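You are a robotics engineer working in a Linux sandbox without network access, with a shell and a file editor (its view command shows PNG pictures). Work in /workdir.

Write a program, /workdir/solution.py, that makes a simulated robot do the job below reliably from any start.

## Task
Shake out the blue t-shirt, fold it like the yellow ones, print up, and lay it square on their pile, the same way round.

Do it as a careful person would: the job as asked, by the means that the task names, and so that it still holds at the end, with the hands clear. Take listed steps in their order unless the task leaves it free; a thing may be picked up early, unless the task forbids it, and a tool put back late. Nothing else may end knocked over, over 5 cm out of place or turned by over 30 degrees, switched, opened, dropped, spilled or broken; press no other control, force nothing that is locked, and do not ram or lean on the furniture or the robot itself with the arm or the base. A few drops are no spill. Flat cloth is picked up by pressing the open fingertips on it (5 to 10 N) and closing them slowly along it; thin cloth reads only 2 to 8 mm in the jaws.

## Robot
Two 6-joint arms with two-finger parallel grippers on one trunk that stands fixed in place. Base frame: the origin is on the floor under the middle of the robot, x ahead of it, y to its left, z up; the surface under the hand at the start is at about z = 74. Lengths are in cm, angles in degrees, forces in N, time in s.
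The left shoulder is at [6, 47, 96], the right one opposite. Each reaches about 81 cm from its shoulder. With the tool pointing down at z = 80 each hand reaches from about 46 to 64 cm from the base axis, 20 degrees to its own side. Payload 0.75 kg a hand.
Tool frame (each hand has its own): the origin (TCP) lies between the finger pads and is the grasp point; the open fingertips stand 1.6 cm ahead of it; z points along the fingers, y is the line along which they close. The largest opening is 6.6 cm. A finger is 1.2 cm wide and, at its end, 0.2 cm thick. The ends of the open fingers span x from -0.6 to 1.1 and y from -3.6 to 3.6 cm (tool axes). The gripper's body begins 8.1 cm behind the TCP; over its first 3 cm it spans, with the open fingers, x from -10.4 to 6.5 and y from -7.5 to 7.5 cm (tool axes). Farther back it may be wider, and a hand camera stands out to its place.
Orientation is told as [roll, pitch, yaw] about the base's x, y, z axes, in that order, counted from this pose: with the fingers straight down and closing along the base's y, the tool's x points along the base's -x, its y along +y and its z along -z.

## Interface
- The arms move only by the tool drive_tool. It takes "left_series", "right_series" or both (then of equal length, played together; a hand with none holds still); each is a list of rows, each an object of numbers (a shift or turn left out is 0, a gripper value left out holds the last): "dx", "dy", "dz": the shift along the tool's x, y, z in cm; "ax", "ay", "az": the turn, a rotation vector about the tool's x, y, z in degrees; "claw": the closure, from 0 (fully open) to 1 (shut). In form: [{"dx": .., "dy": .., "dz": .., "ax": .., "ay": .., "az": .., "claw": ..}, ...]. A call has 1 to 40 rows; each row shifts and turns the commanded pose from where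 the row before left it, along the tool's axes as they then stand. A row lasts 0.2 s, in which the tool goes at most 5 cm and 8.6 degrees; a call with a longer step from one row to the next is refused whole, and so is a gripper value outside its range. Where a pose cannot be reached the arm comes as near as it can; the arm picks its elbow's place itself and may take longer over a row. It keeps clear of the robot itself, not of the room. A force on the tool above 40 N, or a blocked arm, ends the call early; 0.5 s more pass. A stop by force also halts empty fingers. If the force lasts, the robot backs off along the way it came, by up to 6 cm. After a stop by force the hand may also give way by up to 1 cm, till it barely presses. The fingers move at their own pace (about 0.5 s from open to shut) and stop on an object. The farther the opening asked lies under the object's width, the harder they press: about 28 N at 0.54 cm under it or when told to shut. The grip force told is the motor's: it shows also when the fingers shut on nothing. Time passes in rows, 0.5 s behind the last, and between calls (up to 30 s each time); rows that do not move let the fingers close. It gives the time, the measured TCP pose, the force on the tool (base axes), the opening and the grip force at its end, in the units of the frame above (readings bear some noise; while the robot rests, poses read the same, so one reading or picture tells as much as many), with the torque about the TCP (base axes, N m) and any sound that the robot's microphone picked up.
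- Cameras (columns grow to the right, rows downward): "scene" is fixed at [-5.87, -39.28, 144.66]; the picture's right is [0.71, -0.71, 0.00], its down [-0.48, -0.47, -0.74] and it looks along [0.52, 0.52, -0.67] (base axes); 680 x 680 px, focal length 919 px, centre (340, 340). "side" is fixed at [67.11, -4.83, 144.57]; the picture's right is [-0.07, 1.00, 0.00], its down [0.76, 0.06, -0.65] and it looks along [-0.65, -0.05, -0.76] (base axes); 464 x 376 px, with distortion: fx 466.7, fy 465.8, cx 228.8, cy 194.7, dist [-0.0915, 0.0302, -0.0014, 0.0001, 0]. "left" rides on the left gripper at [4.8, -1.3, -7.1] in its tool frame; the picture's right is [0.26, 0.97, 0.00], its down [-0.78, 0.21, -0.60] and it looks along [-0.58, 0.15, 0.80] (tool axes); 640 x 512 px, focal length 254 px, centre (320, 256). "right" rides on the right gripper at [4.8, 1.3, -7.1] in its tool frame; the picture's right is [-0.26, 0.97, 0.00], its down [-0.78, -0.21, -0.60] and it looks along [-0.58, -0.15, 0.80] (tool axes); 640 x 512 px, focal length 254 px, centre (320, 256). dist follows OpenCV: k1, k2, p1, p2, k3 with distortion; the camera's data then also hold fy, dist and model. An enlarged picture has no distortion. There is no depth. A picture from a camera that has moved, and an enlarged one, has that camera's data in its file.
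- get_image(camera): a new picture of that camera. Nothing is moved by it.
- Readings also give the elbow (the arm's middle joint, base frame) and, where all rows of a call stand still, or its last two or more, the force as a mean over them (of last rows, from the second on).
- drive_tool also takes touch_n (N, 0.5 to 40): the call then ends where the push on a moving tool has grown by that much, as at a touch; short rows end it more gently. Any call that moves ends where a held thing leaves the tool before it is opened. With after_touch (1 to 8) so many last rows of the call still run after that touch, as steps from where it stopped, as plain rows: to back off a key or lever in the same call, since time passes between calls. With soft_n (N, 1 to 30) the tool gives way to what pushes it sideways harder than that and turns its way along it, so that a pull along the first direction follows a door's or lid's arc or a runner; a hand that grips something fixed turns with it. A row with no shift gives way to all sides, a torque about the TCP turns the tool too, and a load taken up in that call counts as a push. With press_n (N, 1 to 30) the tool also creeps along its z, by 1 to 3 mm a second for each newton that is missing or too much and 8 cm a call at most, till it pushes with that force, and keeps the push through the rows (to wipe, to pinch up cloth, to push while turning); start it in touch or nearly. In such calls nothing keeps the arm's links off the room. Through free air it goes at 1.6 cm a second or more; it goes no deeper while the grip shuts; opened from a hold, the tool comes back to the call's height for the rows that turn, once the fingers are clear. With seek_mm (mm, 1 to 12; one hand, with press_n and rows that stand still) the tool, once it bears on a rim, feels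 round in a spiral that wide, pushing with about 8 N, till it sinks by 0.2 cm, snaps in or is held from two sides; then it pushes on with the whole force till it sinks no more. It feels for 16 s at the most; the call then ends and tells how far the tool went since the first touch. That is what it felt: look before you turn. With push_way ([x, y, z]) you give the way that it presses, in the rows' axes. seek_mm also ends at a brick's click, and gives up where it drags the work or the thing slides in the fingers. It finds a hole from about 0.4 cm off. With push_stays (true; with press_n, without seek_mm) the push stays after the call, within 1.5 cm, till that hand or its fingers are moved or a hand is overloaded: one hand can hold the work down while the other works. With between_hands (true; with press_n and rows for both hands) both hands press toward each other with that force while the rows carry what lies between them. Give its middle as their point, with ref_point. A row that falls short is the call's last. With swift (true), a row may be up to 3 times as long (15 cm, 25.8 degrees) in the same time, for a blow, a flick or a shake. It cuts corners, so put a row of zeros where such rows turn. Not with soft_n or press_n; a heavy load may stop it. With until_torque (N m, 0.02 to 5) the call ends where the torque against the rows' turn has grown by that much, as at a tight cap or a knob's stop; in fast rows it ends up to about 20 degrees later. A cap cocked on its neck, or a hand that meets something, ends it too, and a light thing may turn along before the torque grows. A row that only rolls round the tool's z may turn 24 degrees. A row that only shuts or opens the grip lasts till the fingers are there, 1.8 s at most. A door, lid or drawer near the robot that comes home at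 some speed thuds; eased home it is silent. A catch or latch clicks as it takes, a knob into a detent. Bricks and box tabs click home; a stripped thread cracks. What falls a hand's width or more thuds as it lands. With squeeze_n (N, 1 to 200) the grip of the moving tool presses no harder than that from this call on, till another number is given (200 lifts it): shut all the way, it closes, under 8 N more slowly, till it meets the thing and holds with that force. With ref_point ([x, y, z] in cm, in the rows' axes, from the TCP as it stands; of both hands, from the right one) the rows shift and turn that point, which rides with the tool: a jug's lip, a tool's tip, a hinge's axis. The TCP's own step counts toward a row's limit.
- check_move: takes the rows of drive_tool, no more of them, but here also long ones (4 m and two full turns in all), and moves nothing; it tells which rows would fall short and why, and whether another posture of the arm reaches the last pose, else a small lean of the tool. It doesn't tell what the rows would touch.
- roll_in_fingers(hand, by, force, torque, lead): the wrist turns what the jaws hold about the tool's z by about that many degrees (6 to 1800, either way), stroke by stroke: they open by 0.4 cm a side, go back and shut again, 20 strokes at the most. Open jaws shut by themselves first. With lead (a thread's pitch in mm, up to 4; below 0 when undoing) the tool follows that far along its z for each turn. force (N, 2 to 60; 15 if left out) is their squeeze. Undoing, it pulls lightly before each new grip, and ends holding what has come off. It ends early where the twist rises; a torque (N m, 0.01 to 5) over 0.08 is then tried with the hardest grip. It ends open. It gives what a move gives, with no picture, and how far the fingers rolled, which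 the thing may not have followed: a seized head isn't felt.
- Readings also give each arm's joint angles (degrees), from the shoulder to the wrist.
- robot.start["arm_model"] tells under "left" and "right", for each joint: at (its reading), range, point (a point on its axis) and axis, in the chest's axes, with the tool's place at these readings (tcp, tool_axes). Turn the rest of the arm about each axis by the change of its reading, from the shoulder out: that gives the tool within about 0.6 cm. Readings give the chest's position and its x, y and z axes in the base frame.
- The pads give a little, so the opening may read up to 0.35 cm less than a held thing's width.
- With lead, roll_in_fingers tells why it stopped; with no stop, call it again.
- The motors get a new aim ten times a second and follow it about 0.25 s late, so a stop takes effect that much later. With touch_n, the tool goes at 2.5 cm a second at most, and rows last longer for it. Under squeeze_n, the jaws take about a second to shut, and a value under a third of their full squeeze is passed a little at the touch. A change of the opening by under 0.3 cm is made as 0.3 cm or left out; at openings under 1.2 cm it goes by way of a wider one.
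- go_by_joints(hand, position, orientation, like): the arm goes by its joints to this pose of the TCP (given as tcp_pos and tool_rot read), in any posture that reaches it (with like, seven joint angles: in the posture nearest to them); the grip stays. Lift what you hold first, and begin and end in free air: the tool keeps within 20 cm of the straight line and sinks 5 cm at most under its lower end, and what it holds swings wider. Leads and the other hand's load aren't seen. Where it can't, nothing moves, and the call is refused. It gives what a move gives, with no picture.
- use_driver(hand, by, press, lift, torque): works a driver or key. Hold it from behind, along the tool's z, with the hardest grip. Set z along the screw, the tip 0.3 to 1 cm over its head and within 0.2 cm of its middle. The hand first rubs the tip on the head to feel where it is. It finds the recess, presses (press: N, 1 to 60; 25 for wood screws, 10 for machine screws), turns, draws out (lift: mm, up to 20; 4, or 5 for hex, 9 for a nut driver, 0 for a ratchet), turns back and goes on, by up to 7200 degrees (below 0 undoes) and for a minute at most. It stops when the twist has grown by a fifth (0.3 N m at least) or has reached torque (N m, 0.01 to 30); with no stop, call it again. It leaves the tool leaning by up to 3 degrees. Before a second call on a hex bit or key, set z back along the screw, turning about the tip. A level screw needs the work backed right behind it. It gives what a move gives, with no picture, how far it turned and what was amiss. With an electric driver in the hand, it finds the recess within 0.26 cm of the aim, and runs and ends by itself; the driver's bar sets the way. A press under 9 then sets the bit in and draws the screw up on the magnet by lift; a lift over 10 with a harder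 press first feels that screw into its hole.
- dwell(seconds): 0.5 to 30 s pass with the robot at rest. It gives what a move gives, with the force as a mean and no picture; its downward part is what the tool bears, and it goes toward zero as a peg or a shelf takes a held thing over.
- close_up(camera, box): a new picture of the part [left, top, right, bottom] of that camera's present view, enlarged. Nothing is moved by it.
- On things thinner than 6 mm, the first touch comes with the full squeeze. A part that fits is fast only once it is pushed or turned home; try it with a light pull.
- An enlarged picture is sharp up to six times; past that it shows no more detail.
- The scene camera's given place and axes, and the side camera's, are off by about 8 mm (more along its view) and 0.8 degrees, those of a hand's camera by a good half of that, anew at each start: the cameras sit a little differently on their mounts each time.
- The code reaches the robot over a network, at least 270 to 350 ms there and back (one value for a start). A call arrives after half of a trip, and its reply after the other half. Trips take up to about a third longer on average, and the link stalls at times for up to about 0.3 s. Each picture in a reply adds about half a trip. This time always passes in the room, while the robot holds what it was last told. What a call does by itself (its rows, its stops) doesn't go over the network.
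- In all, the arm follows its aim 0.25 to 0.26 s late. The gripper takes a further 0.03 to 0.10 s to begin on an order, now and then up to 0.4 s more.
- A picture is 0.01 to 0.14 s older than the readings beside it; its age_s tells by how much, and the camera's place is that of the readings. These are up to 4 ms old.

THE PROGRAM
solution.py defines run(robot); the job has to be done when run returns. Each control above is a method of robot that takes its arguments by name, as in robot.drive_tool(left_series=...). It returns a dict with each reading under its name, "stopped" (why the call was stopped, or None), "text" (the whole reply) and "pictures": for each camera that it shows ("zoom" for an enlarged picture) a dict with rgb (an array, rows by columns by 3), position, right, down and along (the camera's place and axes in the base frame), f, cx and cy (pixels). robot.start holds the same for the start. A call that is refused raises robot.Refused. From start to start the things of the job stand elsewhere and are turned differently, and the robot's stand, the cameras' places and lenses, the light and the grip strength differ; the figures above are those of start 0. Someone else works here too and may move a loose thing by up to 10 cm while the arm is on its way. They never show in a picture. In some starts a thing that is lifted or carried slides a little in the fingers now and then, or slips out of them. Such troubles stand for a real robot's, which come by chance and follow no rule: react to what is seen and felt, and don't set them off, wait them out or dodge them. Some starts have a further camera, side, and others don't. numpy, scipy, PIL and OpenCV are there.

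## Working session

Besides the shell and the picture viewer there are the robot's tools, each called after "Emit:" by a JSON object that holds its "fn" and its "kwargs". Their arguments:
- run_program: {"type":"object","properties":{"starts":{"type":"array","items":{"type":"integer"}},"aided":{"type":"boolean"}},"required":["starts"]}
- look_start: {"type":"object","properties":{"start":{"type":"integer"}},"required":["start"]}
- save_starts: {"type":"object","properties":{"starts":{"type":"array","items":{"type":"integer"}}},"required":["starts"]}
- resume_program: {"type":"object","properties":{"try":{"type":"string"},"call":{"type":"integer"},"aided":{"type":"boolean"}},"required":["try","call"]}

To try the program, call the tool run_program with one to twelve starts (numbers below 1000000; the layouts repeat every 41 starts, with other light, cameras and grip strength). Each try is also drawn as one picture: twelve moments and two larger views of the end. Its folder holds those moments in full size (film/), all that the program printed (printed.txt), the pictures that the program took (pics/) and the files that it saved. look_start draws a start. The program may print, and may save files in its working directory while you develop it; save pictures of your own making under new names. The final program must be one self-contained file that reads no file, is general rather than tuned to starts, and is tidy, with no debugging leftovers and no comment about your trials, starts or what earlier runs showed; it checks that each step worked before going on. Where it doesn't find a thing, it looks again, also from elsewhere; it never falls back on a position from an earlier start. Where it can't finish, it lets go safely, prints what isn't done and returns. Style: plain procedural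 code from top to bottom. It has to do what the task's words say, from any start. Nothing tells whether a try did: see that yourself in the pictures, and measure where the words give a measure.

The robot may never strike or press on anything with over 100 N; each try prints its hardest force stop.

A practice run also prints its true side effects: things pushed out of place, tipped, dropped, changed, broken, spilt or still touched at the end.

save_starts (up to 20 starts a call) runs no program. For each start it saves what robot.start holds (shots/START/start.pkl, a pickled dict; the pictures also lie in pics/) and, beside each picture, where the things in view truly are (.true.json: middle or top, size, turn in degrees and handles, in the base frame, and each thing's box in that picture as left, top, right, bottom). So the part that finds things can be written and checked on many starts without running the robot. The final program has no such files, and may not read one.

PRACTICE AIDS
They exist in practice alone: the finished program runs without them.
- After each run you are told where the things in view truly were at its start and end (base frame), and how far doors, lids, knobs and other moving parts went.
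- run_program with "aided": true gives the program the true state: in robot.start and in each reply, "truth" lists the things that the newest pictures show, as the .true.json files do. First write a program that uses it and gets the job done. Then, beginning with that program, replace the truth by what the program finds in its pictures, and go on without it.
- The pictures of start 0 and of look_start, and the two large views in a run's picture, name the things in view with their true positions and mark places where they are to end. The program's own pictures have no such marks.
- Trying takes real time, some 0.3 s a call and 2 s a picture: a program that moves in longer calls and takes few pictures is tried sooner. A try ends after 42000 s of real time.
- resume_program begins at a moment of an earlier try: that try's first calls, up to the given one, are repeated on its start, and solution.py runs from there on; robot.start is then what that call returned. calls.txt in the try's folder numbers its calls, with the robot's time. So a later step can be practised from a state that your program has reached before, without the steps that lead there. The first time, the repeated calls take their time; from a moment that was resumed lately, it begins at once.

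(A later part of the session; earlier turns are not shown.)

View /workdir/v/ov0.jpg

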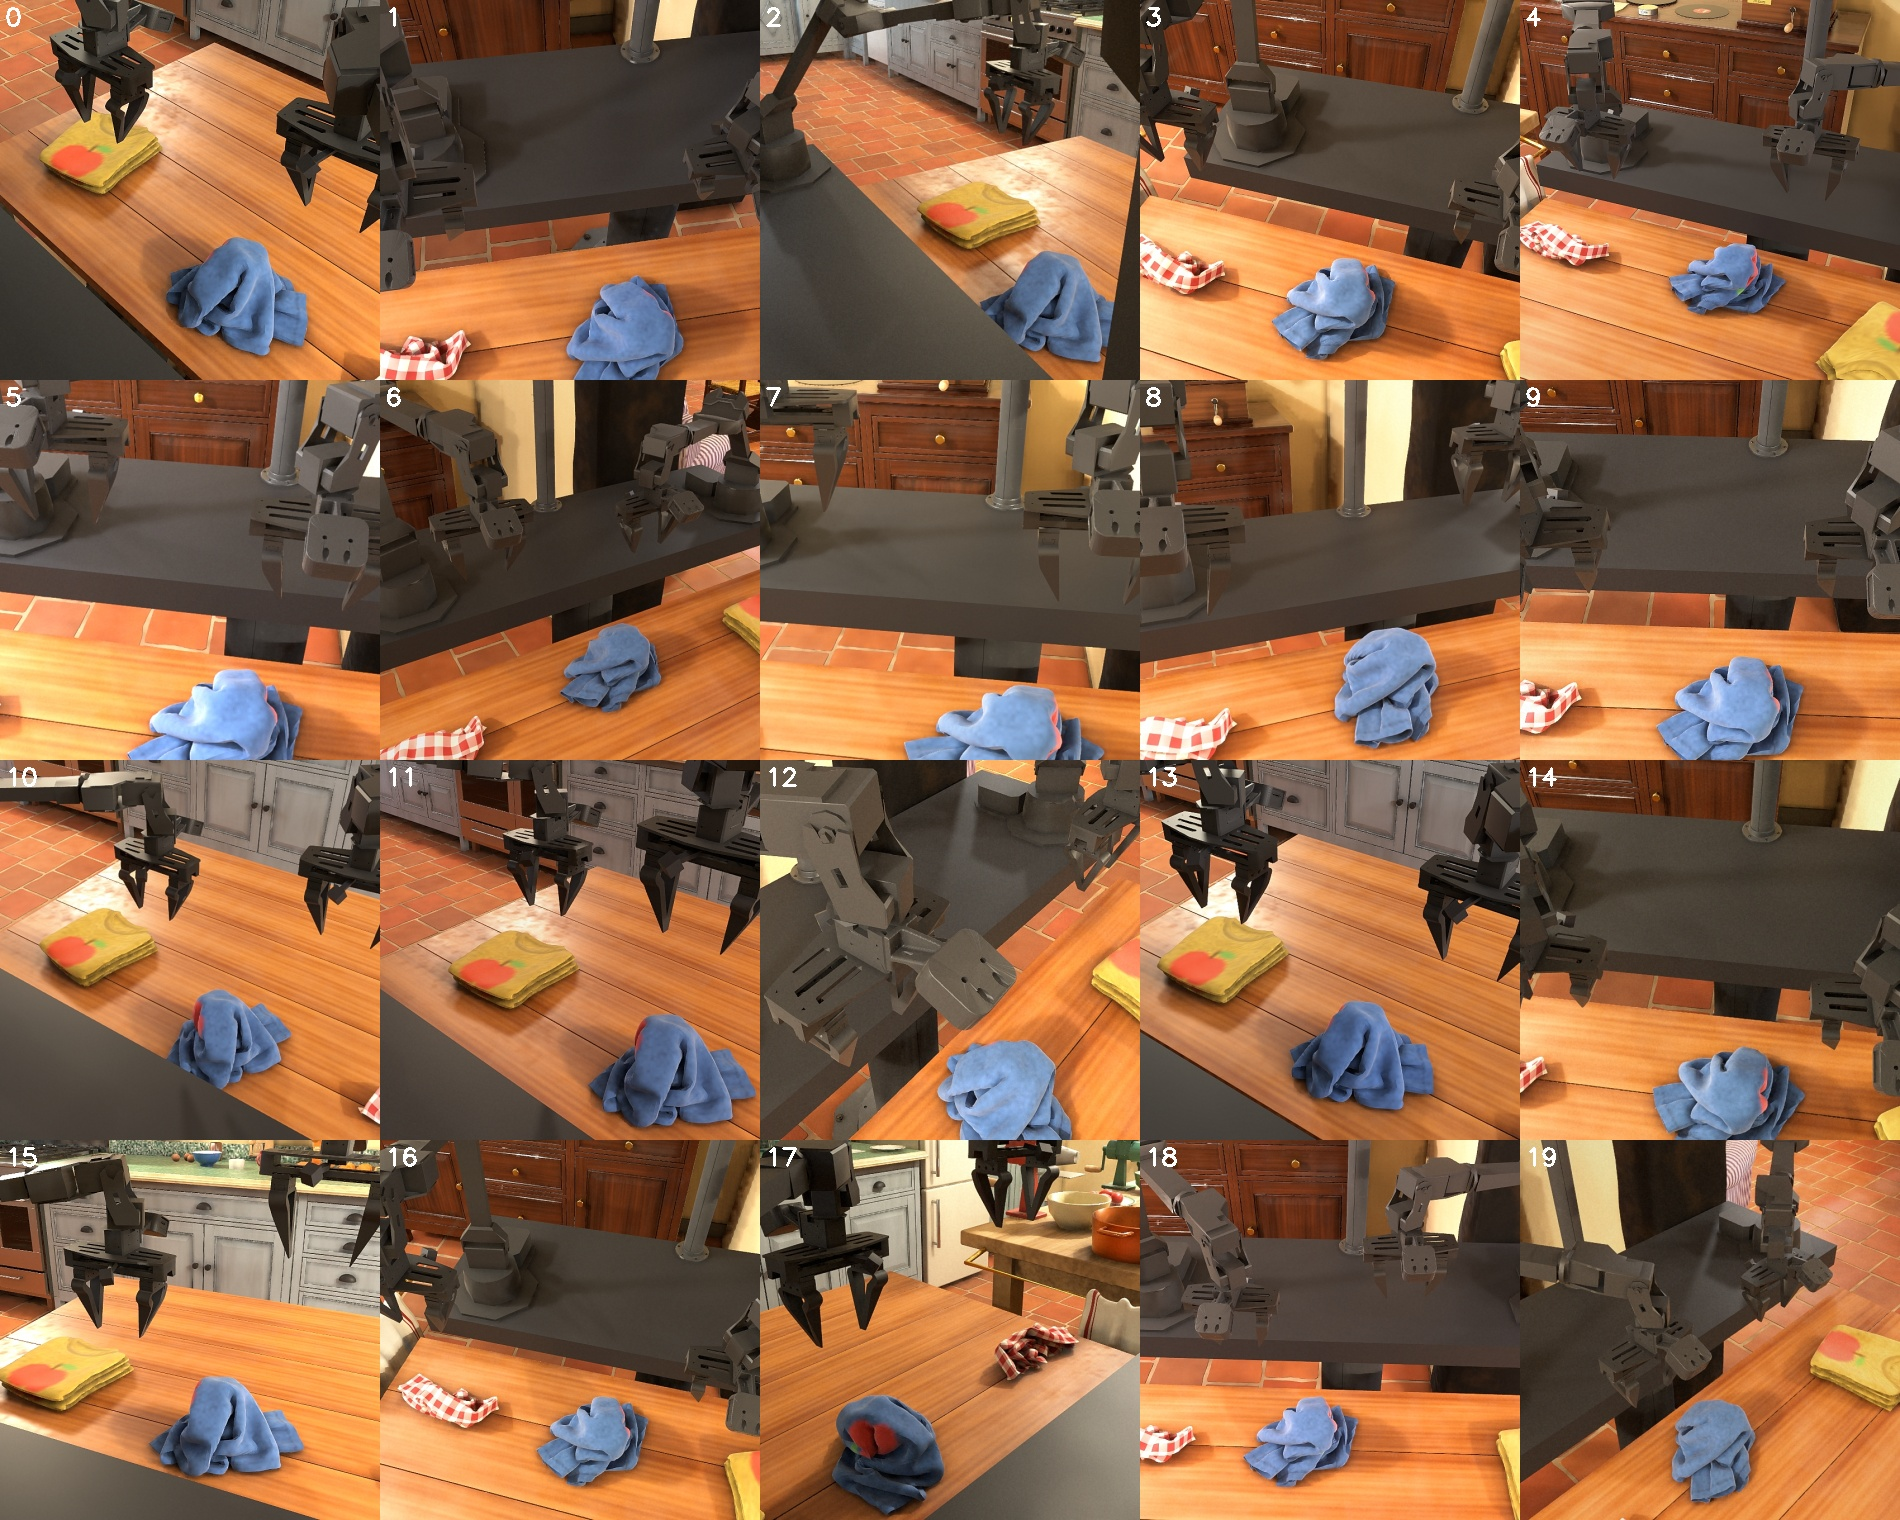

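View /workdir/v/ov1.jpg

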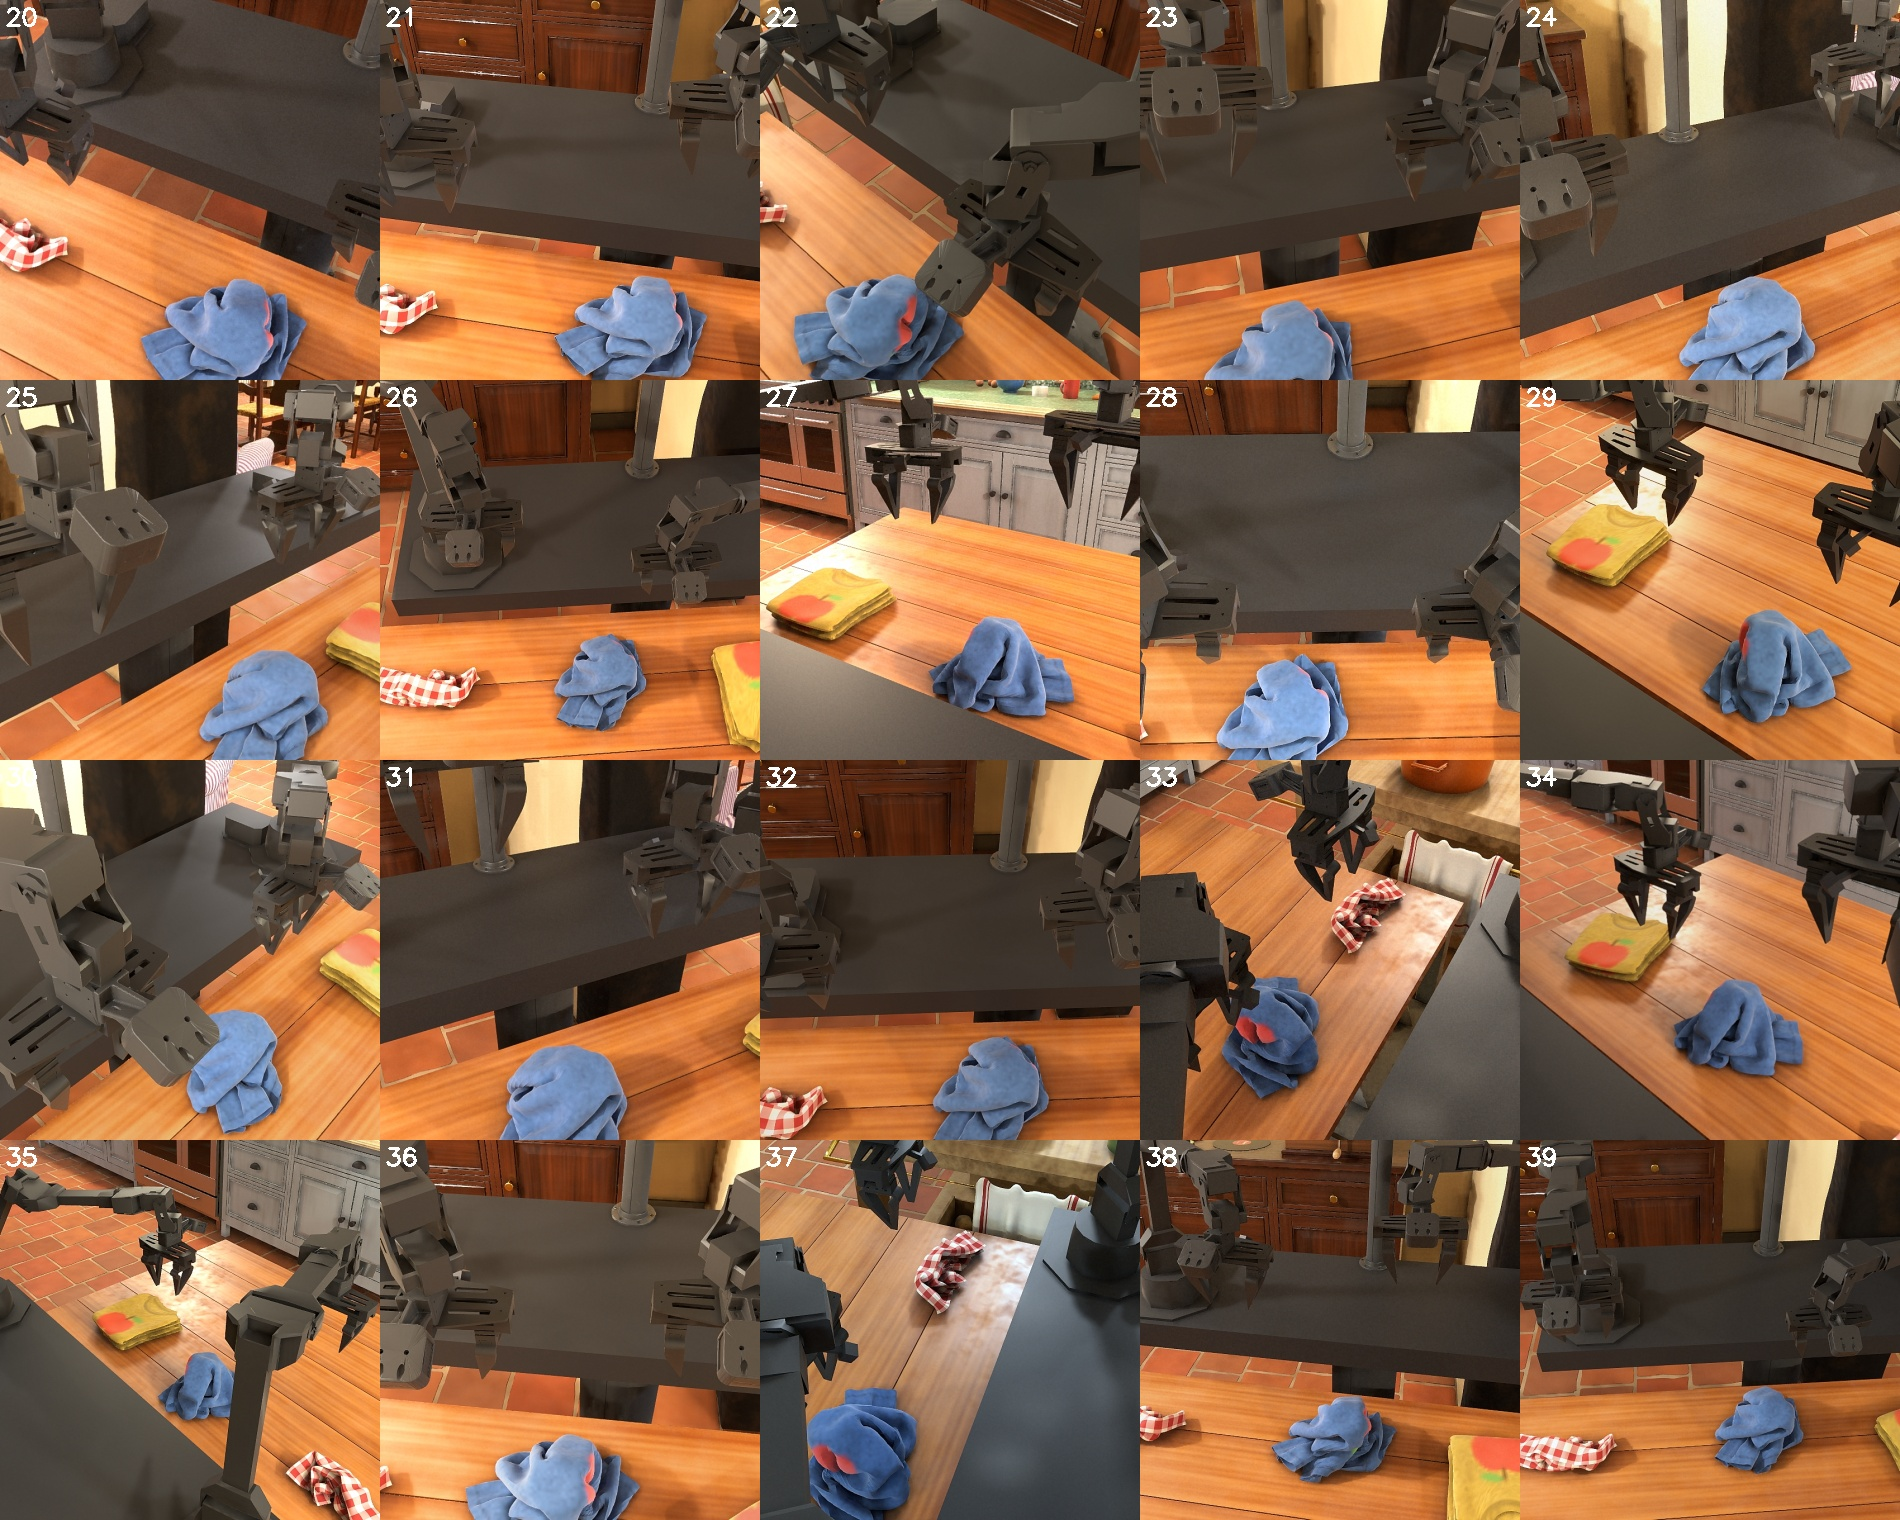

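```bash
cd /workdir; cat > solution.py <<'E'
import time, os, pickle
import numpy as np
from scipy.spatial.transform import Rotation as Rot
R0=np.diag([-1.,1,-1])
def ori(r,p,y): return Rot.from_euler('xyz',[r,p,y],degrees=True).as_matrix()@R0
def run(robot):
    st=robot.start
    cmd={h:(np.array(st[h+'_tcp_pos']),ori(*st[h+'_tool_rot'])) for h in('left','right')}
    print(os.getcwd(), st['truth'])
    def show(tag,r,t0):
        print(tag,'real %.1f'%(time.time()-t0),'t',r.get('time_s'),r['stopped'],list(r['pictures']))
        for h in cmd: print('   ',h,'cmd',cmd[h][0].round(2),r.get(h+'_tcp_pos'),r.get(h+'_tool_rot'),r.get(h+'_ft_force'),r.get(h+'_grip_width'),r.get(h+'_finger_force'))
        for t in r.get('truth',[]) if isinstance(r.get('truth'),list) else []:
            if 'blue' in t['name']: print('    ',t)
    def go(goals,step=4.,claw={},**kw):
        n=1
        for h,(p,R) in goals.items():
            n=max(n,int(np.ceil(np.linalg.norm(np.array(p)-cmd[h][0])/step)),int(np.ceil(np.degrees(Rot.from_matrix(cmd[h][1].T@R).magnitude())/8)))
        a={}
        for h,(p,R) in goals.items():
            p0,Ra=cmd[h]; rv=Rot.from_matrix(Ra.T@R).as_rotvec()/n; rows=[]
            for i in range(n):
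                d=Ra.T@((np.array(p)-p0)/n); v=np.degrees(rv)
                row=dict(dx=d[0],dy=d[1],dz=d[2],ax=v[0],ay=v[1],az=v[2])
                if h in claw: row['claw']=claw[h]
                rows.append({k:float(x) for k,x in row.items()}); Ra=Ra@Rot.from_rotvec(rv).as_matrix()
            a[h+'_series']=rows; cmd[h]=(np.array(p,float),R)
        t0=time.time(); r=robot.drive_tool(**a,**kw); show('go n=%d'%n,r,t0); return r
    r=go({'left':([36,20,118],ori(0,15,0)),'right':([36,-20,118],ori(0,15,0))})
    print(r['text']); print(r.keys())
    for c in('left','right'):
        t0=time.time(); r=robot.get_image(camera=c); print(time.time()-t0, r['text'], r.keys())
    r=robot.check_move(left_series=[dict(dx=-40.,dz=10.)]); print(r['text'],r.keys())
    go({'right':([36.7,-9.7,95],ori(0,0,0))})
    robot.get_image(camera='right')
    go({'right':([36.7,-9.7,80],ori(0,0,0))})
    robot.get_image(camera='right')
    go({'right':([36.7,-9.7,80],ori(0,0,0))},claw={'right':1})
    go({'right':([40,-9.7,110],ori(0,0,0)),'left':([36,30,105],ori(-50,0,0))})
    robot.get_image(camera='scene')
    go({'right':([42,-9.7,135],ori(0,-60,30))})
    for c in('left','right','scene','side'): r=robot.get_image(camera=c)
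    t0=time.time(); r=robot.dwell(seconds=2); show('dwell',r,t0)
    print(r['text'])
E
```

```text
(no output)
```

Emit:
{"fn": "run_program", "kwargs": {"starts": [0], "aided": true}}

```text
start 0: the program ran to its end; ended at 22 s after 17 calls; force stops 0; side effects: guest tee is still touched; picture: runs/003_start0/film.png
truly, at the start (base frame, cm): blue t-shirt middle [36.7, -9.7, 77.2], its own corners (two of the hem, then the upper outer ends) [[29.1, -7.5, 74.1], [36.2, -9.2, 74.1], [38.1, -20.7, 74.1], [34.0, -0.6, 74.1]], the middle of its top edge [43.9, -14.6, 74.5], 21% lying open; checked napkin middle [40.2, -43.4, 76.5], its own corners [[38.0, -43.2, 75.2], [38.1, -31.9, 74.4], [40.0, -54.7, 77.2], [36.7, -49.5, 74.0]], 19% lying open; folded yellow t-shirt middle [45.3, 36.2, 77.1], turned -76.0 degrees; folded yellow t-shirt middle [46.6, 36.3, 75.0], turned -79.0 degrees
truly, at the end (base frame, cm): blue t-shirt middle [43.1, -7.3, 125.0], its own corners (two of the hem, then the upper outer ends) [[40.5, -11.1, 113.8], [43.1, -8.7, 120.7], [52.3, -7.0, 119.7], [41.8, -4.1, 108.8]], the middle of its top edge [47.8, 0.5, 125.8], 12% lying open; folded yellow t-shirt middle [45.3, 36.2, 77.1], turned -76.0 degrees; folded yellow t-shirt middle [46.6, 36.3, 75.0], turned -79.0 degrees
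38.2, -20.5, 74.1], [34.0, -0.6, 74.1]], 'lies_open': 0.2, 'neck': [44.2, -15.0, 74.7]}
go n=8 real 58.2 t 13.7 None []
    left cmd [ 36.  30. 105.] [35.01, 27.85, 102.33] [-50.0, -2.1, -0.5] [5.1, -0.3, 0.9] 6.6 0.1
    right cmd [ 40.   -9.7 110. ] [39.99, -10.02, 107.53] [0.0, -3.0, 0.0] [-6.3, -8.3, -5.3] 0.98 26.2
     {'name': 'blue t-shirt', 'centre': [38.5, -8.9, 100.5], 'corners': [[30.7, -3.1, 90.8], [29.2, -9.7, 96.4], [36.8, -17.2, 99.5], [48.1, -10.7, 96.0]], 'top_z': 109.9, 'own_corners': [[31.6, -8.8, 93.6], [37.0, -8.8, 98.3], [40.3, -14.7, 91.6], [38.1, -4.8, 85.2]], 'lies_open': 0.13, 'neck': [45.4, -8.4, 95.6]}
go n=9 real 62.4 t 17.0 None []
    left cmd [ 36.  30. 105.] [34.98, 27.89, 102.27] [-50.3, -2.0, -0.2] [3.7, -1.6, 0.2] 6.6 0.0
    right cmd [ 42.   -9.7 135. ] [41.43, -9.26, 131.55] [-2.9, -60.8, 32.4] [4.5, 8.1, 7.7] 0.96 25.2
     {'name': 'blue t-shirt', 'centre': [43.2, -7.2, 124.9], 'corners': [[47.7, 0.6, 125.8], [35.3, -8.4, 119.0], [39.7, -13.8, 116.5], [53.5, -6.8, 120.4]], 'top_z': 136.2, 'own_corners': [[40.6, -11.1, 113.8], [43.2, -8.7, 120.7], [52.3, -6.4, 119.6], [42.1, -4.1, 108.8]], 'lies_open': 0.12, 'neck': [47.7, 0.6, 125.8]}
dwell real 59.2 t 21.9 None []
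    left cmd [ 36.  30. 105.] [34.95, 27.91, 102.25] [-50.3, -2.0, -0.2] [2.3, -0.4, -0.4] 6.6 0.1
    right cmd [ 42.   -9.7 135. ] [41.42, -9.28, 131.62] [-3.1, -61.1, 32.7] [4.0, 6.1, 5.3] 0.96 25.6
     {'name': 'blue t-shirt', 'centre': [43.1, -7.2, 125.0], 'corners': [[47.8, 0.5, 125.8], [35.1, -8.5, 117.9], [39.9, -13.8, 118.2], [53.4, -7.7, 120.5]], 'top_z': 136.3, 'own_corners': [[40.5, -11.1, 113.8], [43.1, -8.7, 120.7], [52.3, -7.0, 119.7], [41.8, -4.1, 108.8]], 'lies_open': 0.12, 'neck': [47.8, 0.5, 125.8]}
time_s: 21.9
left_tcp_pos: [34.95, 27.91, 102.25]
left_tool_rot: [-50.3, -2.0, -0.2]
left_ft_force: [2.3, -0.4, -0.4]
left_mean force: [3.26, -0.52, 0.05]
left_moment: [0.05, 0.08, -0.05]
left_grip_width: 6.6
left_finger_force: 0.1
left_joint angles: [7.4, -9.1, 0.0, 121.8, 54.4, 69.2, -15.3]
left_elbow: [7.11, 46.91, 126.61]
right_tcp_pos: [41.42, -9.28, 131.62]
right_tool_rot: [-3.1, -61.1, 32.7]
right_ft_force: [4.0, 6.1, 5.3]
right_mean force: [4.28, 6.62, 6.24]
right_moment: [0.01, 0.14, -0.11]
right_grip_width: 0.96
right_finger_force: 25.6
right_joint angles: [55.4, 8.7, 0.0, 48.0, -24.9, 67.0, 21.9]
right_elbow: [11.91, -38.4, 124.82]
chest position: [0.0, 0.0, 95.99]
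chest axes: [[1.0, 0.0, 0.0], [0.0, 1.0, 0.0], [0.0, 0.0, 1.0]]
```

```bash
cd /workdir; ls runs runs/003_start0 runs/003_start0/*/; cat runs/003_start0/calls.txt | cut -c1-200; cut -c1-330 runs/003_start0/printed.txt | head -80
```

```text
runs:
003_start0

runs/003_start0:
calls.txt
film
film.png
pics
printed.txt
solution.py

runs/003_start0/film/:
00_0s.png
01_0s.png
02_5s.png
03_5s.png
04_11s.png
05_11s.png
06_14s.png
07_14s.png
08_18s.png
09_18s.png
10_22s.png
11_22s.png

runs/003_start0/pics/:
000_left.json
000_left.png
000_right.json
000_right.png
000_scene.json
000_scene.png
000_side.json
000_side.png
002_left.json
002_left.png
003_right.json
003_right.png
007_right.json
007_right.png
009_right.json
009_right.png
013_scene.json
013_scene.png
015_left.json
015_left.png
016_right.json
016_right.png
017_scene.json
017_scene.png
018_side.json
018_side.png
1 1.7 s drive_tool
2 2.1 s get_image
3 2.6 s get_image
4 3.1 s check_move
5 5.3 s drive_tool
6 5.6 s get_image
7 7.4 s drive_tool
8 7.7 s get_image
9 11.3 s drive_tool
10 13.7 s drive_tool
11 14.1 s get_image
12 17.0 s drive_tool
13 17.3 s get_image
14 17.8 s get_image
15 18.3 s get_image
16 18.9 s get_image
17 21.9 s dwell
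/workdir/runs/003_start0 [{'name': 'blue t-shirt', 'centre': [36.7, -9.7, 77.2], 'corners': [[33.3, 2.0, 74.3], [28.9, -1.6, 74.4], [37.3, -22.4, 74.8], [44.6, -17.1, 74.2]], 'top_z': 85.1, 'own_corners': [[29.1, -7.5, 74.1], [36.2, -9.2, 74.1], [38.1, -20.7, 74.1], [34.0, -0.6, 74.1]], 'lies_open': 0.21, 'neck': [43.9, -14.6, 7
go n=5 real 3.6 t 1.7 None []
    left cmd [ 36.  20. 118.] [34.33, 18.27, 115.97] [-0.7, 11.7, -0.1] [-9.2, 7.7, -7.4] 6.6 0.1
    right cmd [ 36. -20. 118.] [35.7, -20.65, 115.91] [0.3, 11.8, 0.4] [-8.9, -6.3, -7.8] 6.6 0.0
     {'name': 'blue t-shirt', 'centre': [36.7, -9.7, 77.2], 'corners': [[33.3, 2.0, 74.3], [28.9, -1.6, 74.4], [37.3, -22.4, 74.8], [44.6, -17.1, 74.2]], 'top_z': 85.1, 'own_corners': [[29.1, -7.5, 74.1], [36.2, -9.2, 74.1], [38.1, -20.7, 74.1], [34.0, -0.6, 74.1]], 'lies_open': 0.21, 'neck': [43.9, -14.6, 74.5]}
time_s: 1.7
left_tcp_pos: [34.33, 18.27, 115.97]
left_tool_rot: [-0.7, 11.7, -0.1]
left_ft_force: [-9.2, 7.7, -7.4]
left_moment: [-0.09, -0.14, 0.06]
left_grip_width: 6.6
left_finger_force: 0.1
left_joint angles: [41.3, 21.3, 0.0, 41.5, 10.1, 125.2, 46.6]
left_elbow: [18.4, 36.1, 121.78]
left hand out of reach, approached as far as the arm can: row 5 (row 5: joint 5 at its end (1 is at the shoulder); short by 3.8 cm and 3.0 degrees)
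right_tcp_pos: [35.7, -20.65, 115.91]
right_tool_rot: [0.3, 11.8, 0.4]
right_ft_force: [-8.9, -6.3, -7.8]
right_moment: [0.05, -0.16, -0.03]
right_grip_width: 6.6
right_finger_force: 0.0
right_joint angles: [37.9, 20.1, 0.0, 43.4, 9.1, 125.3, 42.1]
right_elbow: [18.59, -37.2, 122.09]
right hand out of reach, approached as far as the arm can: row 5 (row 5: joint 5 at its end (1 is at the shoulder); short by 2.5 cm and 3.0 degrees)
left joints allow a turn about the tool's z of: [220.0, -120.0]
right joints allow a turn about the tool's z of: [130.0, -210.0]
chest position: [0.0, 0.0, 95.99]
chest axes: [[1.0, 0.0, 0.0], [0.0, 1.0, 0.0], [0.0, 0.0, 1.0]]
dict_keys(['stopped', 'text', 'time_s', 'left_tcp_pos', 'left_tool_rot', 'left_ft_force', 'left_moment', 'left_grip_width', 'left_finger_force', 'left_joint angles', 'left_elbow', 'left hand out of reach, approached as far as the arm can', 'right_tcp_pos', 'right_tool_rot', 'right_ft_force', 'right_moment', 'right_grip_width', '
1.8949060440063477 taken dict_keys(['stopped', 'text', 'taken', 'truth', 'pictures'])
2.0202648639678955 taken dict_keys(['stopped', 'text', 'taken', 'truth', 'pictures'])
left hand would fall short: row 1 (row 1: joint 5 at its end (1 is at the shoulder); short by 37.8 cm and 0.0 degrees; no clear posture reaches the last pose from here) dict_keys(['stopped', 'text', 'left hand would fall short', 'truth', 'pictures'])
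go n=7 real 4.3 t 5.3 None []
    left cmd [ 36.  20. 118.] [34.36, 18.26, 116.0] [-0.7, 11.7, -0.1] [-3.5, 1.9, -2.0] 6.6 0.0
    right cmd [36.7 -9.7 95. ] [37.99, -10.24, 93.37] [0.6, -3.0, 0.2] [1.6, 0.7, 2.7] 6.6 0.0
     {'name': 'blue t-shirt', 'centre': [36.7, -9.7, 77.2], 'corners': [[33.3, 2.0, 74.3], [28.9, -1.6, 74.4], [37.3, -22.4, 74.8], [44.6, -17.1, 74.2]], 'top_z': 85.1, 'own_corners': [[29.1, -7.5, 74.1], [36.2, -9.2, 74.1], [38.1, -20.7, 74.1], [34.0, -0.6, 74.1]], 'lies_open': 0.21, 'neck': [43.9, -14.6, 74.5]}
go n=4 real 12.3 t 7.4 None []
    left cmd [ 36.  20. 118.] [34.37, 18.26, 115.99] [-0.7, 11.7, -0.1] [-2.6, 1.9, -2.6] 6.6 0.1
    right cmd [36.7 -9.7 80. ] [38.61, -9.89, 78.29] [0.7, -3.3, 0.5] [1.1, 2.3, 2.9] 6.6 0.0
     {'name': 'blue t-shirt', 'centre': [36.8, -9.5, 76.0], 'corners': [[33.3, 2.0, 74.3], [28.7, -1.6, 74.3], [37.4, -22.4, 75.0], [44.7, -17.4, 74.2]], 'top_z': 81.0, 'own_corners': [[29.0, -7.5, 74.1], [36.2, -9.3, 74.1], [38.1, -20.7, 74.1], [34.0, -0.6, 74.1]], 'lies_open': 0.21, 'neck': [44.0, -14.9, 74.4]}
go n=1 real 82.8 t 11.3 None []
    left cmd [ 36.  20. 118.] [34.38, 18.26, 115.97] [-0.7, 11.8, -0.1] [-2.0, 0.7, -1.9] 6.6 0.0
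    right cmd [36.7 -9.7 80. ] [38.61, -10.09, 78.03] [0.6, -3.2, -0.1] [-3.0, -3.8, 4.5] 1.0 27.3
     {'name': 'blue t-shirt', 'centre': [36.8, -9.3, 75.9], 'corners': [[33.3, 2.0, 74.3], [27.0, -5.8, 74.2], [38.2, -21.8, 74.6], [45.8, -14.7, 74.4]], 'top_z': 80.7, 'own_corners': [[28.7, -7.5, 74.1], [36.0, -9.4, 74.1], [38.2, -20.5, 74.1], [34.0, -0.6, 74.1]], 'lies_open': 0.2, 'neck': [44.2, -15.0, 74.7]}
go n=8 real 58.2 t 13.7 None []
    left cmd [ 36.  30. 105.] [35.01, 27.85, 102.33] [-50.0, -2.1, -0.5] [5.1, -0.3, 0.9] 6.6 0.1
    right cmd [ 40.   -9.7 110. ] [39.99, -10.02, 107.53] [0.0, -3.0, 0.0] [-6.3, -8.3, -5.3] 0.98 26.2
     {'name': 'blue t-shirt', 'centre': [38.5, -8.9, 100.5], 'corners': [[30.7, -3.1, 90.8], [29.2, -9.7, 96.4], [36.8, -17.2, 99.5], [48.1, -10.7, 96.0]], 'top_z': 109.9, 'own_corners': [[31.6, -8.8, 93.6], [37.0, -8.8, 98.3], [40.3, -14.7, 91.6], [38.1, -4.8, 85.2]], 'lies_open': 0.13, 'neck': [45.4, -8.4, 95.6]}
go n=9 real 62.4 t 17.0 None []
    left cmd [ 36.  30. 105.] [34.98, 27.89, 102.27] [-50.3, -2.0, -0.2] [3.7, -1.6, 0.2] 6.6 0.0
    right cmd [ 42.   -9.7 135. ] [41.43, -9.26, 131.55] [-2.9, -60.8, 32.4] [4.5, 8.1, 7.7] 0.96 25.2
     {'name': 'blue t-shirt', 'centre': [43.2, -7.2, 124.9], 'corners': [[47.7, 0.6, 125.8], [35.3, -8.4, 119.0], [39.7, -13.8, 116.5], [53.5, -6.8, 120.4]], 'top_z': 136.2, 'own_corners': [[40.6, -11.1, 113.8], [43.2, -8.7, 120.7], [52.3, -6.4, 119.6], [42.1, -4.1, 108.8]], 'lies_open': 0.12, 'neck': [47.7, 0.6, 125.8]}
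dwell real 59.2 t 21.9 None []
    left cmd [ 36.  30. 105.] [34.95, 27.91, 102.25] [-50.3, -2.0, -0.2] [2.3, -0.4, -0.4] 6.6 0.1
    right cmd [ 42.   -9.7 135. ] [41.42, -9.28, 131.62] [-3.1, -61.1, 32.7] [4.0, 6.1, 5.3] 0.96 25.6
     {'name': 'blue t-shirt', 'centre': [43.1, -7.2, 125.0], 'corners': [[47.8, 0.5, 125.8], [35.1, -8.5, 117.9], [39.9, -13.8, 118.2], [53.4, -7.7, 120.5]], 'top_z': 136.3, 'own_corners': [[40.5, -11.1, 113.8], [43.1, -8.7, 120.7], [52.3, -7.0, 119.7], [41.8, -4.1, 108.8]], 'lies_open': 0.12, 'neck': [47.8, 0.5, 125.8]}
time_s: 21.9
left_tcp_pos: [34.95, 27.91, 102.25]
left_tool_rot: [-50.3, -2.0, -0.2]
left_ft_force: [2.3, -0.4, -0.4]
left_mean force: [3.26, -0.52, 0.05]
left_moment: [0.05, 0.08, -0.05]
left_grip_width: 6.6
left_finger_force: 0.1
left_joint angles: [7.4, -9.1, 0.0, 121.8, 54.4, 69.2, -15.3]
left_elbow: [7.11, 46.91, 126.61]
right_tcp_pos: [41.42, -9.28, 131.62]
right_tool_rot: [-3.1, -61.1, 32.7]
right_ft_force: [4.0, 6.1, 5.3]
right_mean force: [4.28, 6.62, 6.24]
right_moment: [0.01, 0.14, -0.11]
right_grip_width: 0.96
right_finger_force: 25.6
right_joint angles: [55.4, 8.7, 0.0, 48.0, -24.9, 67.0, 21.9]
right_elbow: [11.91, -38.4, 124.82]
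chest position: [0.0, 0.0, 95.99]
chest axes: [[1.0, 0.0, 0.0], [0.0, 1.0, 0.0], [0.0, 0.0, 1.0]]
```

View /workdir/runs/003_start0/film.png

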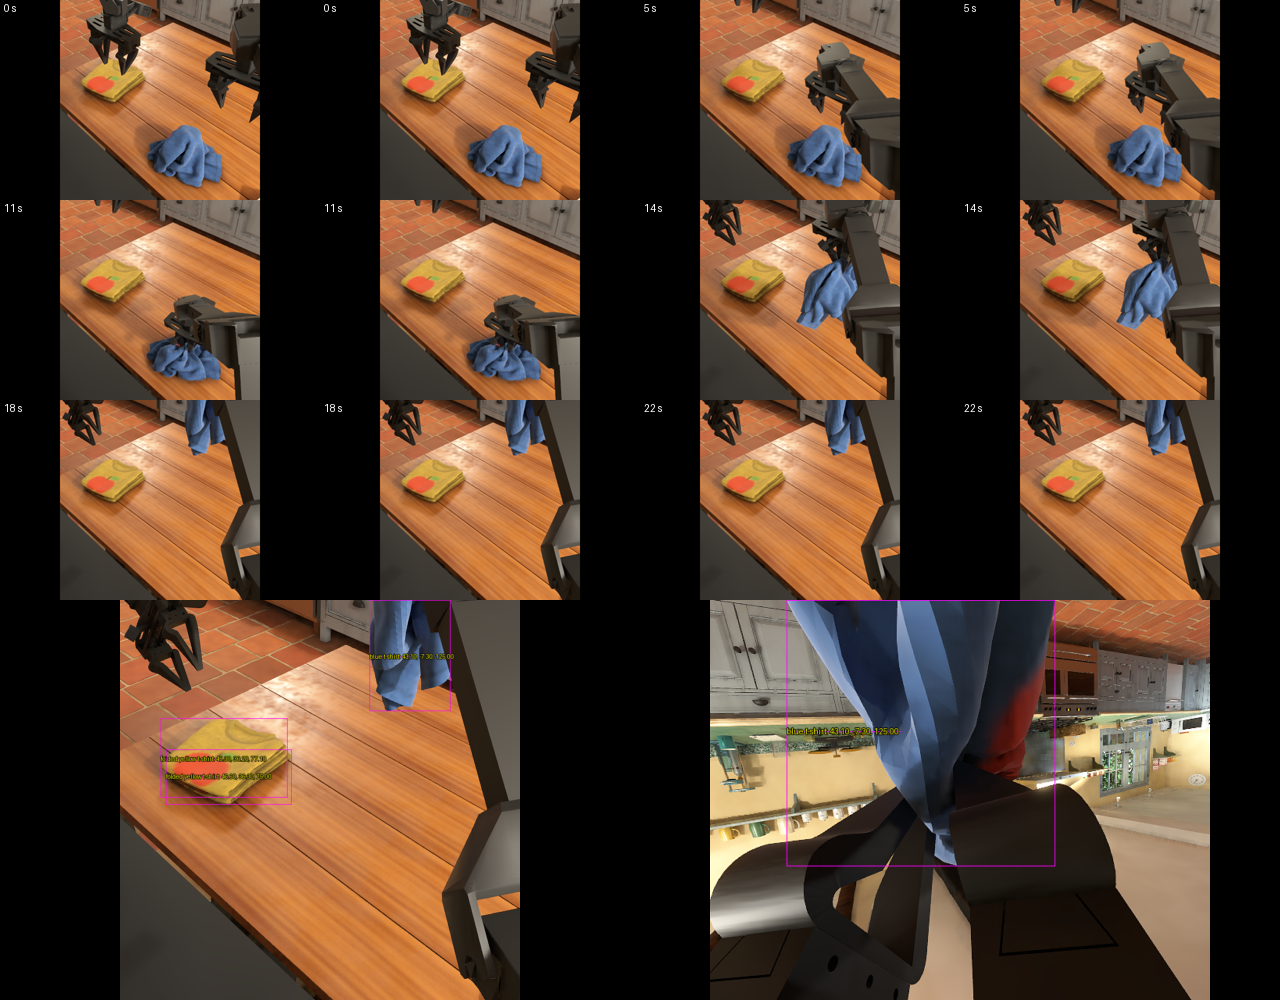

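```bash
cd /workdir; cat > dev/base.py <<'E'
import time, os, pickle, json
import numpy as np, cv2
from scipy.spatial.transform import Rotation as Rot
HANDS=('left','right')
SIDE={'left':1,'right':-1}
R0=np.diag([-1.,1,-1])
class S: pass
def ori(r,p,y): return Rot.from_euler('xyz',[r,p,y],degrees=True).as_matrix()@R0
def rpy(R): return Rot.from_matrix(R@R0).as_euler('xyz',degrees=True)
def rv(v): return Rot.from_rotvec(np.radians(v)).as_matrix()
def unit(v): v=np.asarray(v,float); return v/max(np.linalg.norm(v),1e-9)
def shoulder(h): return np.array([6.,47*SIDE[h],96])
L1,L2,L3=30.59,30.0,19.98
def ik(h,p,R):
    w=np.asarray(p,float)-L3*R[:,2]-shoulder(h)
    az=np.arctan2(w[1],w[0]); r=np.hypot(w[0],w[1]); d=np.linalg.norm(w)
    c=(d*d-L1*L1-L2*L2)/(2*L1*L2)
    if c>0.995: return None
    b=np.arccos(max(c,-1)); e1=np.arctan2(w[2],r)+np.arctan2(L2*np.sin(b),L1+L2*np.cos(b)); e2=e1-b
    n=np.array([-np.sin(az),np.cos(az),0]); f=np.array([np.cos(az)*np.cos(e2),np.sin(az)*np.cos(e2),np.sin(e2)])
    z=R[:,2]; q5=np.arccos(np.clip(f@z,-1,1)); m=unit(np.cross(f,z))
    q4=np.arctan2(np.cross(n,m)@f,n@m); q6=np.arctan2(np.cross(m,R[:,1])@z,m@R[:,1])
    s=-SIDE[h]
    return np.degrees([s*az,np.pi/2-e1,b,s*q4,q5,s*q6])+[0,-11.3,11.3,0,0,0]
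LIM=np.array([[-170,170],[-100,68],[16,172],[-170,170],[8,123],[-170,170]])
def ok(h,p,R):
    q=ik(h,p,R)
    return q is not None and bool(np.all(q>LIM[:,0]) and np.all(q<LIM[:,1]))
def leaned(h,p,yaw,tilt):
    o=unit((np.asarray(p,float)-shoulder(h))*[1,1,0])
    return rv(np.cross([0,0,-1],o)*tilt)@ori(0,0,yaw)
def reach(h,p,yaw,t0=0):
    for t in np.arange(t0,100,2.):
        R=leaned(h,p,yaw,t)
        if ok(h,p,R): return R
    return None
def begin(robot):
    S.robot=robot; S.r=robot.start; S.t0=time.time(); S.n=0; S.log=[]
    S.cmd={h:(np.array(S.r[h+'_tcp_pos'],float),ori(*S.r[h+'_tool_rot'])) for h in HANDS}
    S.claw={h:float(np.clip(1-S.r[h+'_grip_width']/6.6,0,1)) for h in HANDS}
    for h in HANDS:
        if S.r[h+'_finger_force']>5: S.claw[h]=1.
    try: S.id=int(os.getcwd().split('start')[-1].split('_')[0])
    except Exception: S.id=-1
def blue():
    return [t for t in S.truth if 'blue' in t['name']][0]
def note(r,tag):
    S.n+=1
    if r.get('truth'):
        S.truth=r['truth']
    if 'time_s' in r: S.r=r
    S.log.append((S.n,tag,{k:v for k,v in r.items() if k!='pictures'},{h:S.cmd[h] for h in HANDS}))
    with open('log.pkl','wb') as f: pickle.dump(S.log,f)
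    if 'time_s' in r:
        s='#%d %s real %.0f t %.1f %s'%(S.n,tag,time.time()-S.t0,r['time_s'],r['stopped'] or '')
        for h in HANDS:
            s+='\n    %s cmd %s err %s rot %s F %s w %.2f'%(h[0],S.cmd[h][0].round(1),(r[h+'_tcp_pos']-S.cmd[h][0]).round(1),np.degrees(Rot.from_matrix(ori(*r[h+'_tool_rot'])@S.cmd[h][1].T).as_rotvec()).round(1),r[h+'_ft_force'],r[h+'_grip_width'])
        for k in r:
            if 'reach' in k or 'left the' in k: s+='\n    !! %s %s'%(k,r[k])
        b=[t for t in r.get('truth') or [] if 'blue' in t['name']]
        if b: s+='\n    own %s neck %s open %s'%(b[0].get('own_corners'),b[0].get('neck'),b[0].get('lies_open'))
        print(s,flush=True)
    return r
def pic(cam,tag=''):
    r=S.robot.get_image(camera=cam); note(r,'pic '+cam)
    p=dict(r['pictures'][cam]); p['cam']=cam; p['read']={k:v for k,v in S.r.items() if k not in('pictures','text')}
    cv2.imwrite('p%03d_%s%s.png'%(S.n,cam,tag),p['rgb'][...,::-1])
    with open('p%03d_%s%s.pkl'%(S.n,cam,tag),'wb') as f: pickle.dump({k:v for k,v in p.items() if k!='rgb'},f)
    return p
def seg(a,b,n):
    (p0,Ra,c0),(p1,Rb,c1)=a,b; v=Rot.from_matrix(Ra.T@Rb).as_rotvec()
    return [(p0+(p1-p0)*k/n,Ra@Rot.from_rotvec(v*k/n).as_matrix(),c0+(c1-c0)*k/n) for k in range(1,n+1)]
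def plan(legs):
    """legs: dicts with left/right=(p,R,claw) (None keeps), step, n"""
    cur={h:(S.cmd[h][0],S.cmd[h][1],S.claw[h]) for h in HANDS}; out={h:[] for h in HANDS}; used=set()
    for leg in legs:
        new=dict(cur); n=leg.get('n',1); step=leg.get('step',4.8); turn=leg.get('turn',8.3)
        for h in HANDS:
            if h in leg:
                used.add(h); g=tuple(leg[h])+(None,)*3
                new[h]=(cur[h][0] if g[0] is None else np.array(g[0],float),cur[h][1] if g[1] is None else g[1],cur[h][2] if g[2] is None else g[2])
                n=max(n,int(np.ceil(np.linalg.norm(new[h][0]-cur[h][0])/step)),int(np.ceil(np.degrees(Rot.from_matrix(cur[h][1].T@new[h][1]).magnitude())/turn)))
        for h in HANDS: out[h]+=seg(cur[h],new[h],n)
        cur=new
    return {h:out[h] for h in used}
def play(legs,tag='',**kw):
    paths=plan(legs); N=len(next(iter(paths.values())))
    for h,P in paths.items():
        bad=[i for i,(p,R,c) in enumerate(P) if not ok(h,p,R)]
        if bad: print('   UNREACHABLE',h,bad,P[bad[0]][0].round(1),ik(h,*P[bad[0]][:2]))
    for i in range(0,N,40):
        a={}
        for h,P in paths.items():
            p0,Ra=S.cmd[h]; rows=[]
            for p,R,c in P[i:i+40]:
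                d=Ra.T@(p-p0); v=np.degrees(Rot.from_matrix(Ra.T@R).as_rotvec())
                rows.append(dict(zip(('dx','dy','dz','ax','ay','az','claw'),map(float,[*d,*v,np.clip(c,0,1)])))); p0,Ra=p,R
            a[h+'_series']=rows; S.cmd[h]=(p0,Ra); S.claw[h]=c
        r=note(S.robot.drive_tool(**a,**kw),'%s n=%d'%(tag,len(rows)))
        if r['stopped']:
            for h in paths: S.cmd[h]=(np.array(r[h+'_tcp_pos'],float),ori(*r[h+'_tool_rot']))
            break
    return r
E
cat > dev/t1.py <<'E'
import sys; sys.path.insert(0,'dev')
from base import *
st=pickle.load(open('shots/0/start.pkl','rb'))
for h in HANDS: print(ik(h,st[h+'_tcp_pos'],ori(*st[h+'_tool_rot'])).round(1),st[h+'_joint angles'])
print(ik('left',[34.95, 27.91, 102.25],ori(-50.3, -2.0, -0.2)).round(1),[7.4, -9.1, 0.0, 121.8, 54.4, 69.2, -15.3])
print(ik('right',[41.42, -9.28, 131.62],ori(-3.1, -61.1, 32.7)).round(1),[55.4, 8.7, 0.0, 48.0, -24.9, 67.0, 21.9])
for z in (75.5,100,115,125,135):
    print('z',z,'tilt needed, left hand; cols y=',list(range(40,-31,-10)))
    for x in range(25,85,10):
        row=[]
        for y in range(40,-31,-10):
            R=reach('left',[x,y,z],-30); row.append('  -' if R is None else '%3.0f'%np.degrees(np.arccos(np.clip(-R[2,2],-1,1))))
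        print(x,' '.join(row))
E
python3 dev/t1.py
```

```text
[60.6 17.4 67.6  0.1 95.7 60.5] [60.6, 17.5, 0.0, 67.5, 0.1, 95.7, 60.5]
[39.8  4.2 85.2  0.2 91.2 39.7] [39.8, 4.3, 0.0, 85.1, 0.2, 91.3, 39.7]
[  7.4  -9.2 121.9  54.5  69.2 -15.3] [7.4, -9.1, 0.0, 121.8, 54.4, 69.2, -15.3]
[ 55.4   8.6  48.  -24.9  67.   21.9] [55.4, 8.7, 0.0, 48.0, -24.9, 67.0, 21.9]
z 75.5 tilt needed, left hand; cols y= [40, 30, 20, 10, 0, -10, -20, -30]
25   0   0   0   0   0   2  34   -
35   0   0   0   0   0  14   -   -
45   0   0   0   0   6  32   -   -
55   0   0   0   6  28   -   -   -
65   2   6  18  34   -   -   -   -
75  34  42   -   -   -   -   -   -
z 100 tilt needed, left hand; cols y= [40, 30, 20, 10, 0, -10, -20, -30]
25   0   0   0   0   0  14  40  78
35   0   0   0   0   0  24  50   -
45   0   0   0   0  16  38  66   -
55   0   0   2  18  34  58   -   -
65  12  18  26  40  58   -   -   -
75  38  44  54  70   -   -   -   -
z 115 tilt needed, left hand; cols y= [40, 30, 20, 10, 0, -10, -20, -30]
25   0   0   0   0  12  34  58   -
35   0   0   0   4  24  44  70   -
45   0   0   4  20  38  58  92   -
55  10  16  26  38  54  78   -   -
65  34  38  46  58  78   -   -   -
75  58  62  74   -   -   -   -   -
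z 125 tilt needed, left hand; cols y= [40, 30, 20, 10, 0, -10, -20, -30]
25   6   6   8  16  34  54  78   -
35   6   8  14  28  44  62  90   -
45  14  18  28  40  56  76   -   -
55  32  36  44  56  72   -   -   -
65  52  56  64  78   -   -   -   -
75  76  82  98   -   -   -   -   -
z 135 tilt needed, left hand; cols y= [40, 30, 20, 10, 0, -10, -20, -30]
25  30  28  32  44  58  74   -   -
35  30  32  42  52  66  84   -   -
45  42  46  52  62  76   -   -   -
55  56  60  66  78  98   -   -   -
65  74  78  86   -   -   -   -   -
75   -   -   -   -   -   -   -   -
```

```bash
cd /workdir; python3 -c "
import cv2,numpy as np
d='runs/003_start0/pics/'
ims=[cv2.imread(d+n+'.png') for n in ['002_left','003_right','007_right','015_left']]
cv2.imwrite('v/a.jpg',np.vstack([np.hstack(ims[:2]),np.hstack(ims[2:])]))"
```

```text
(no output)
```

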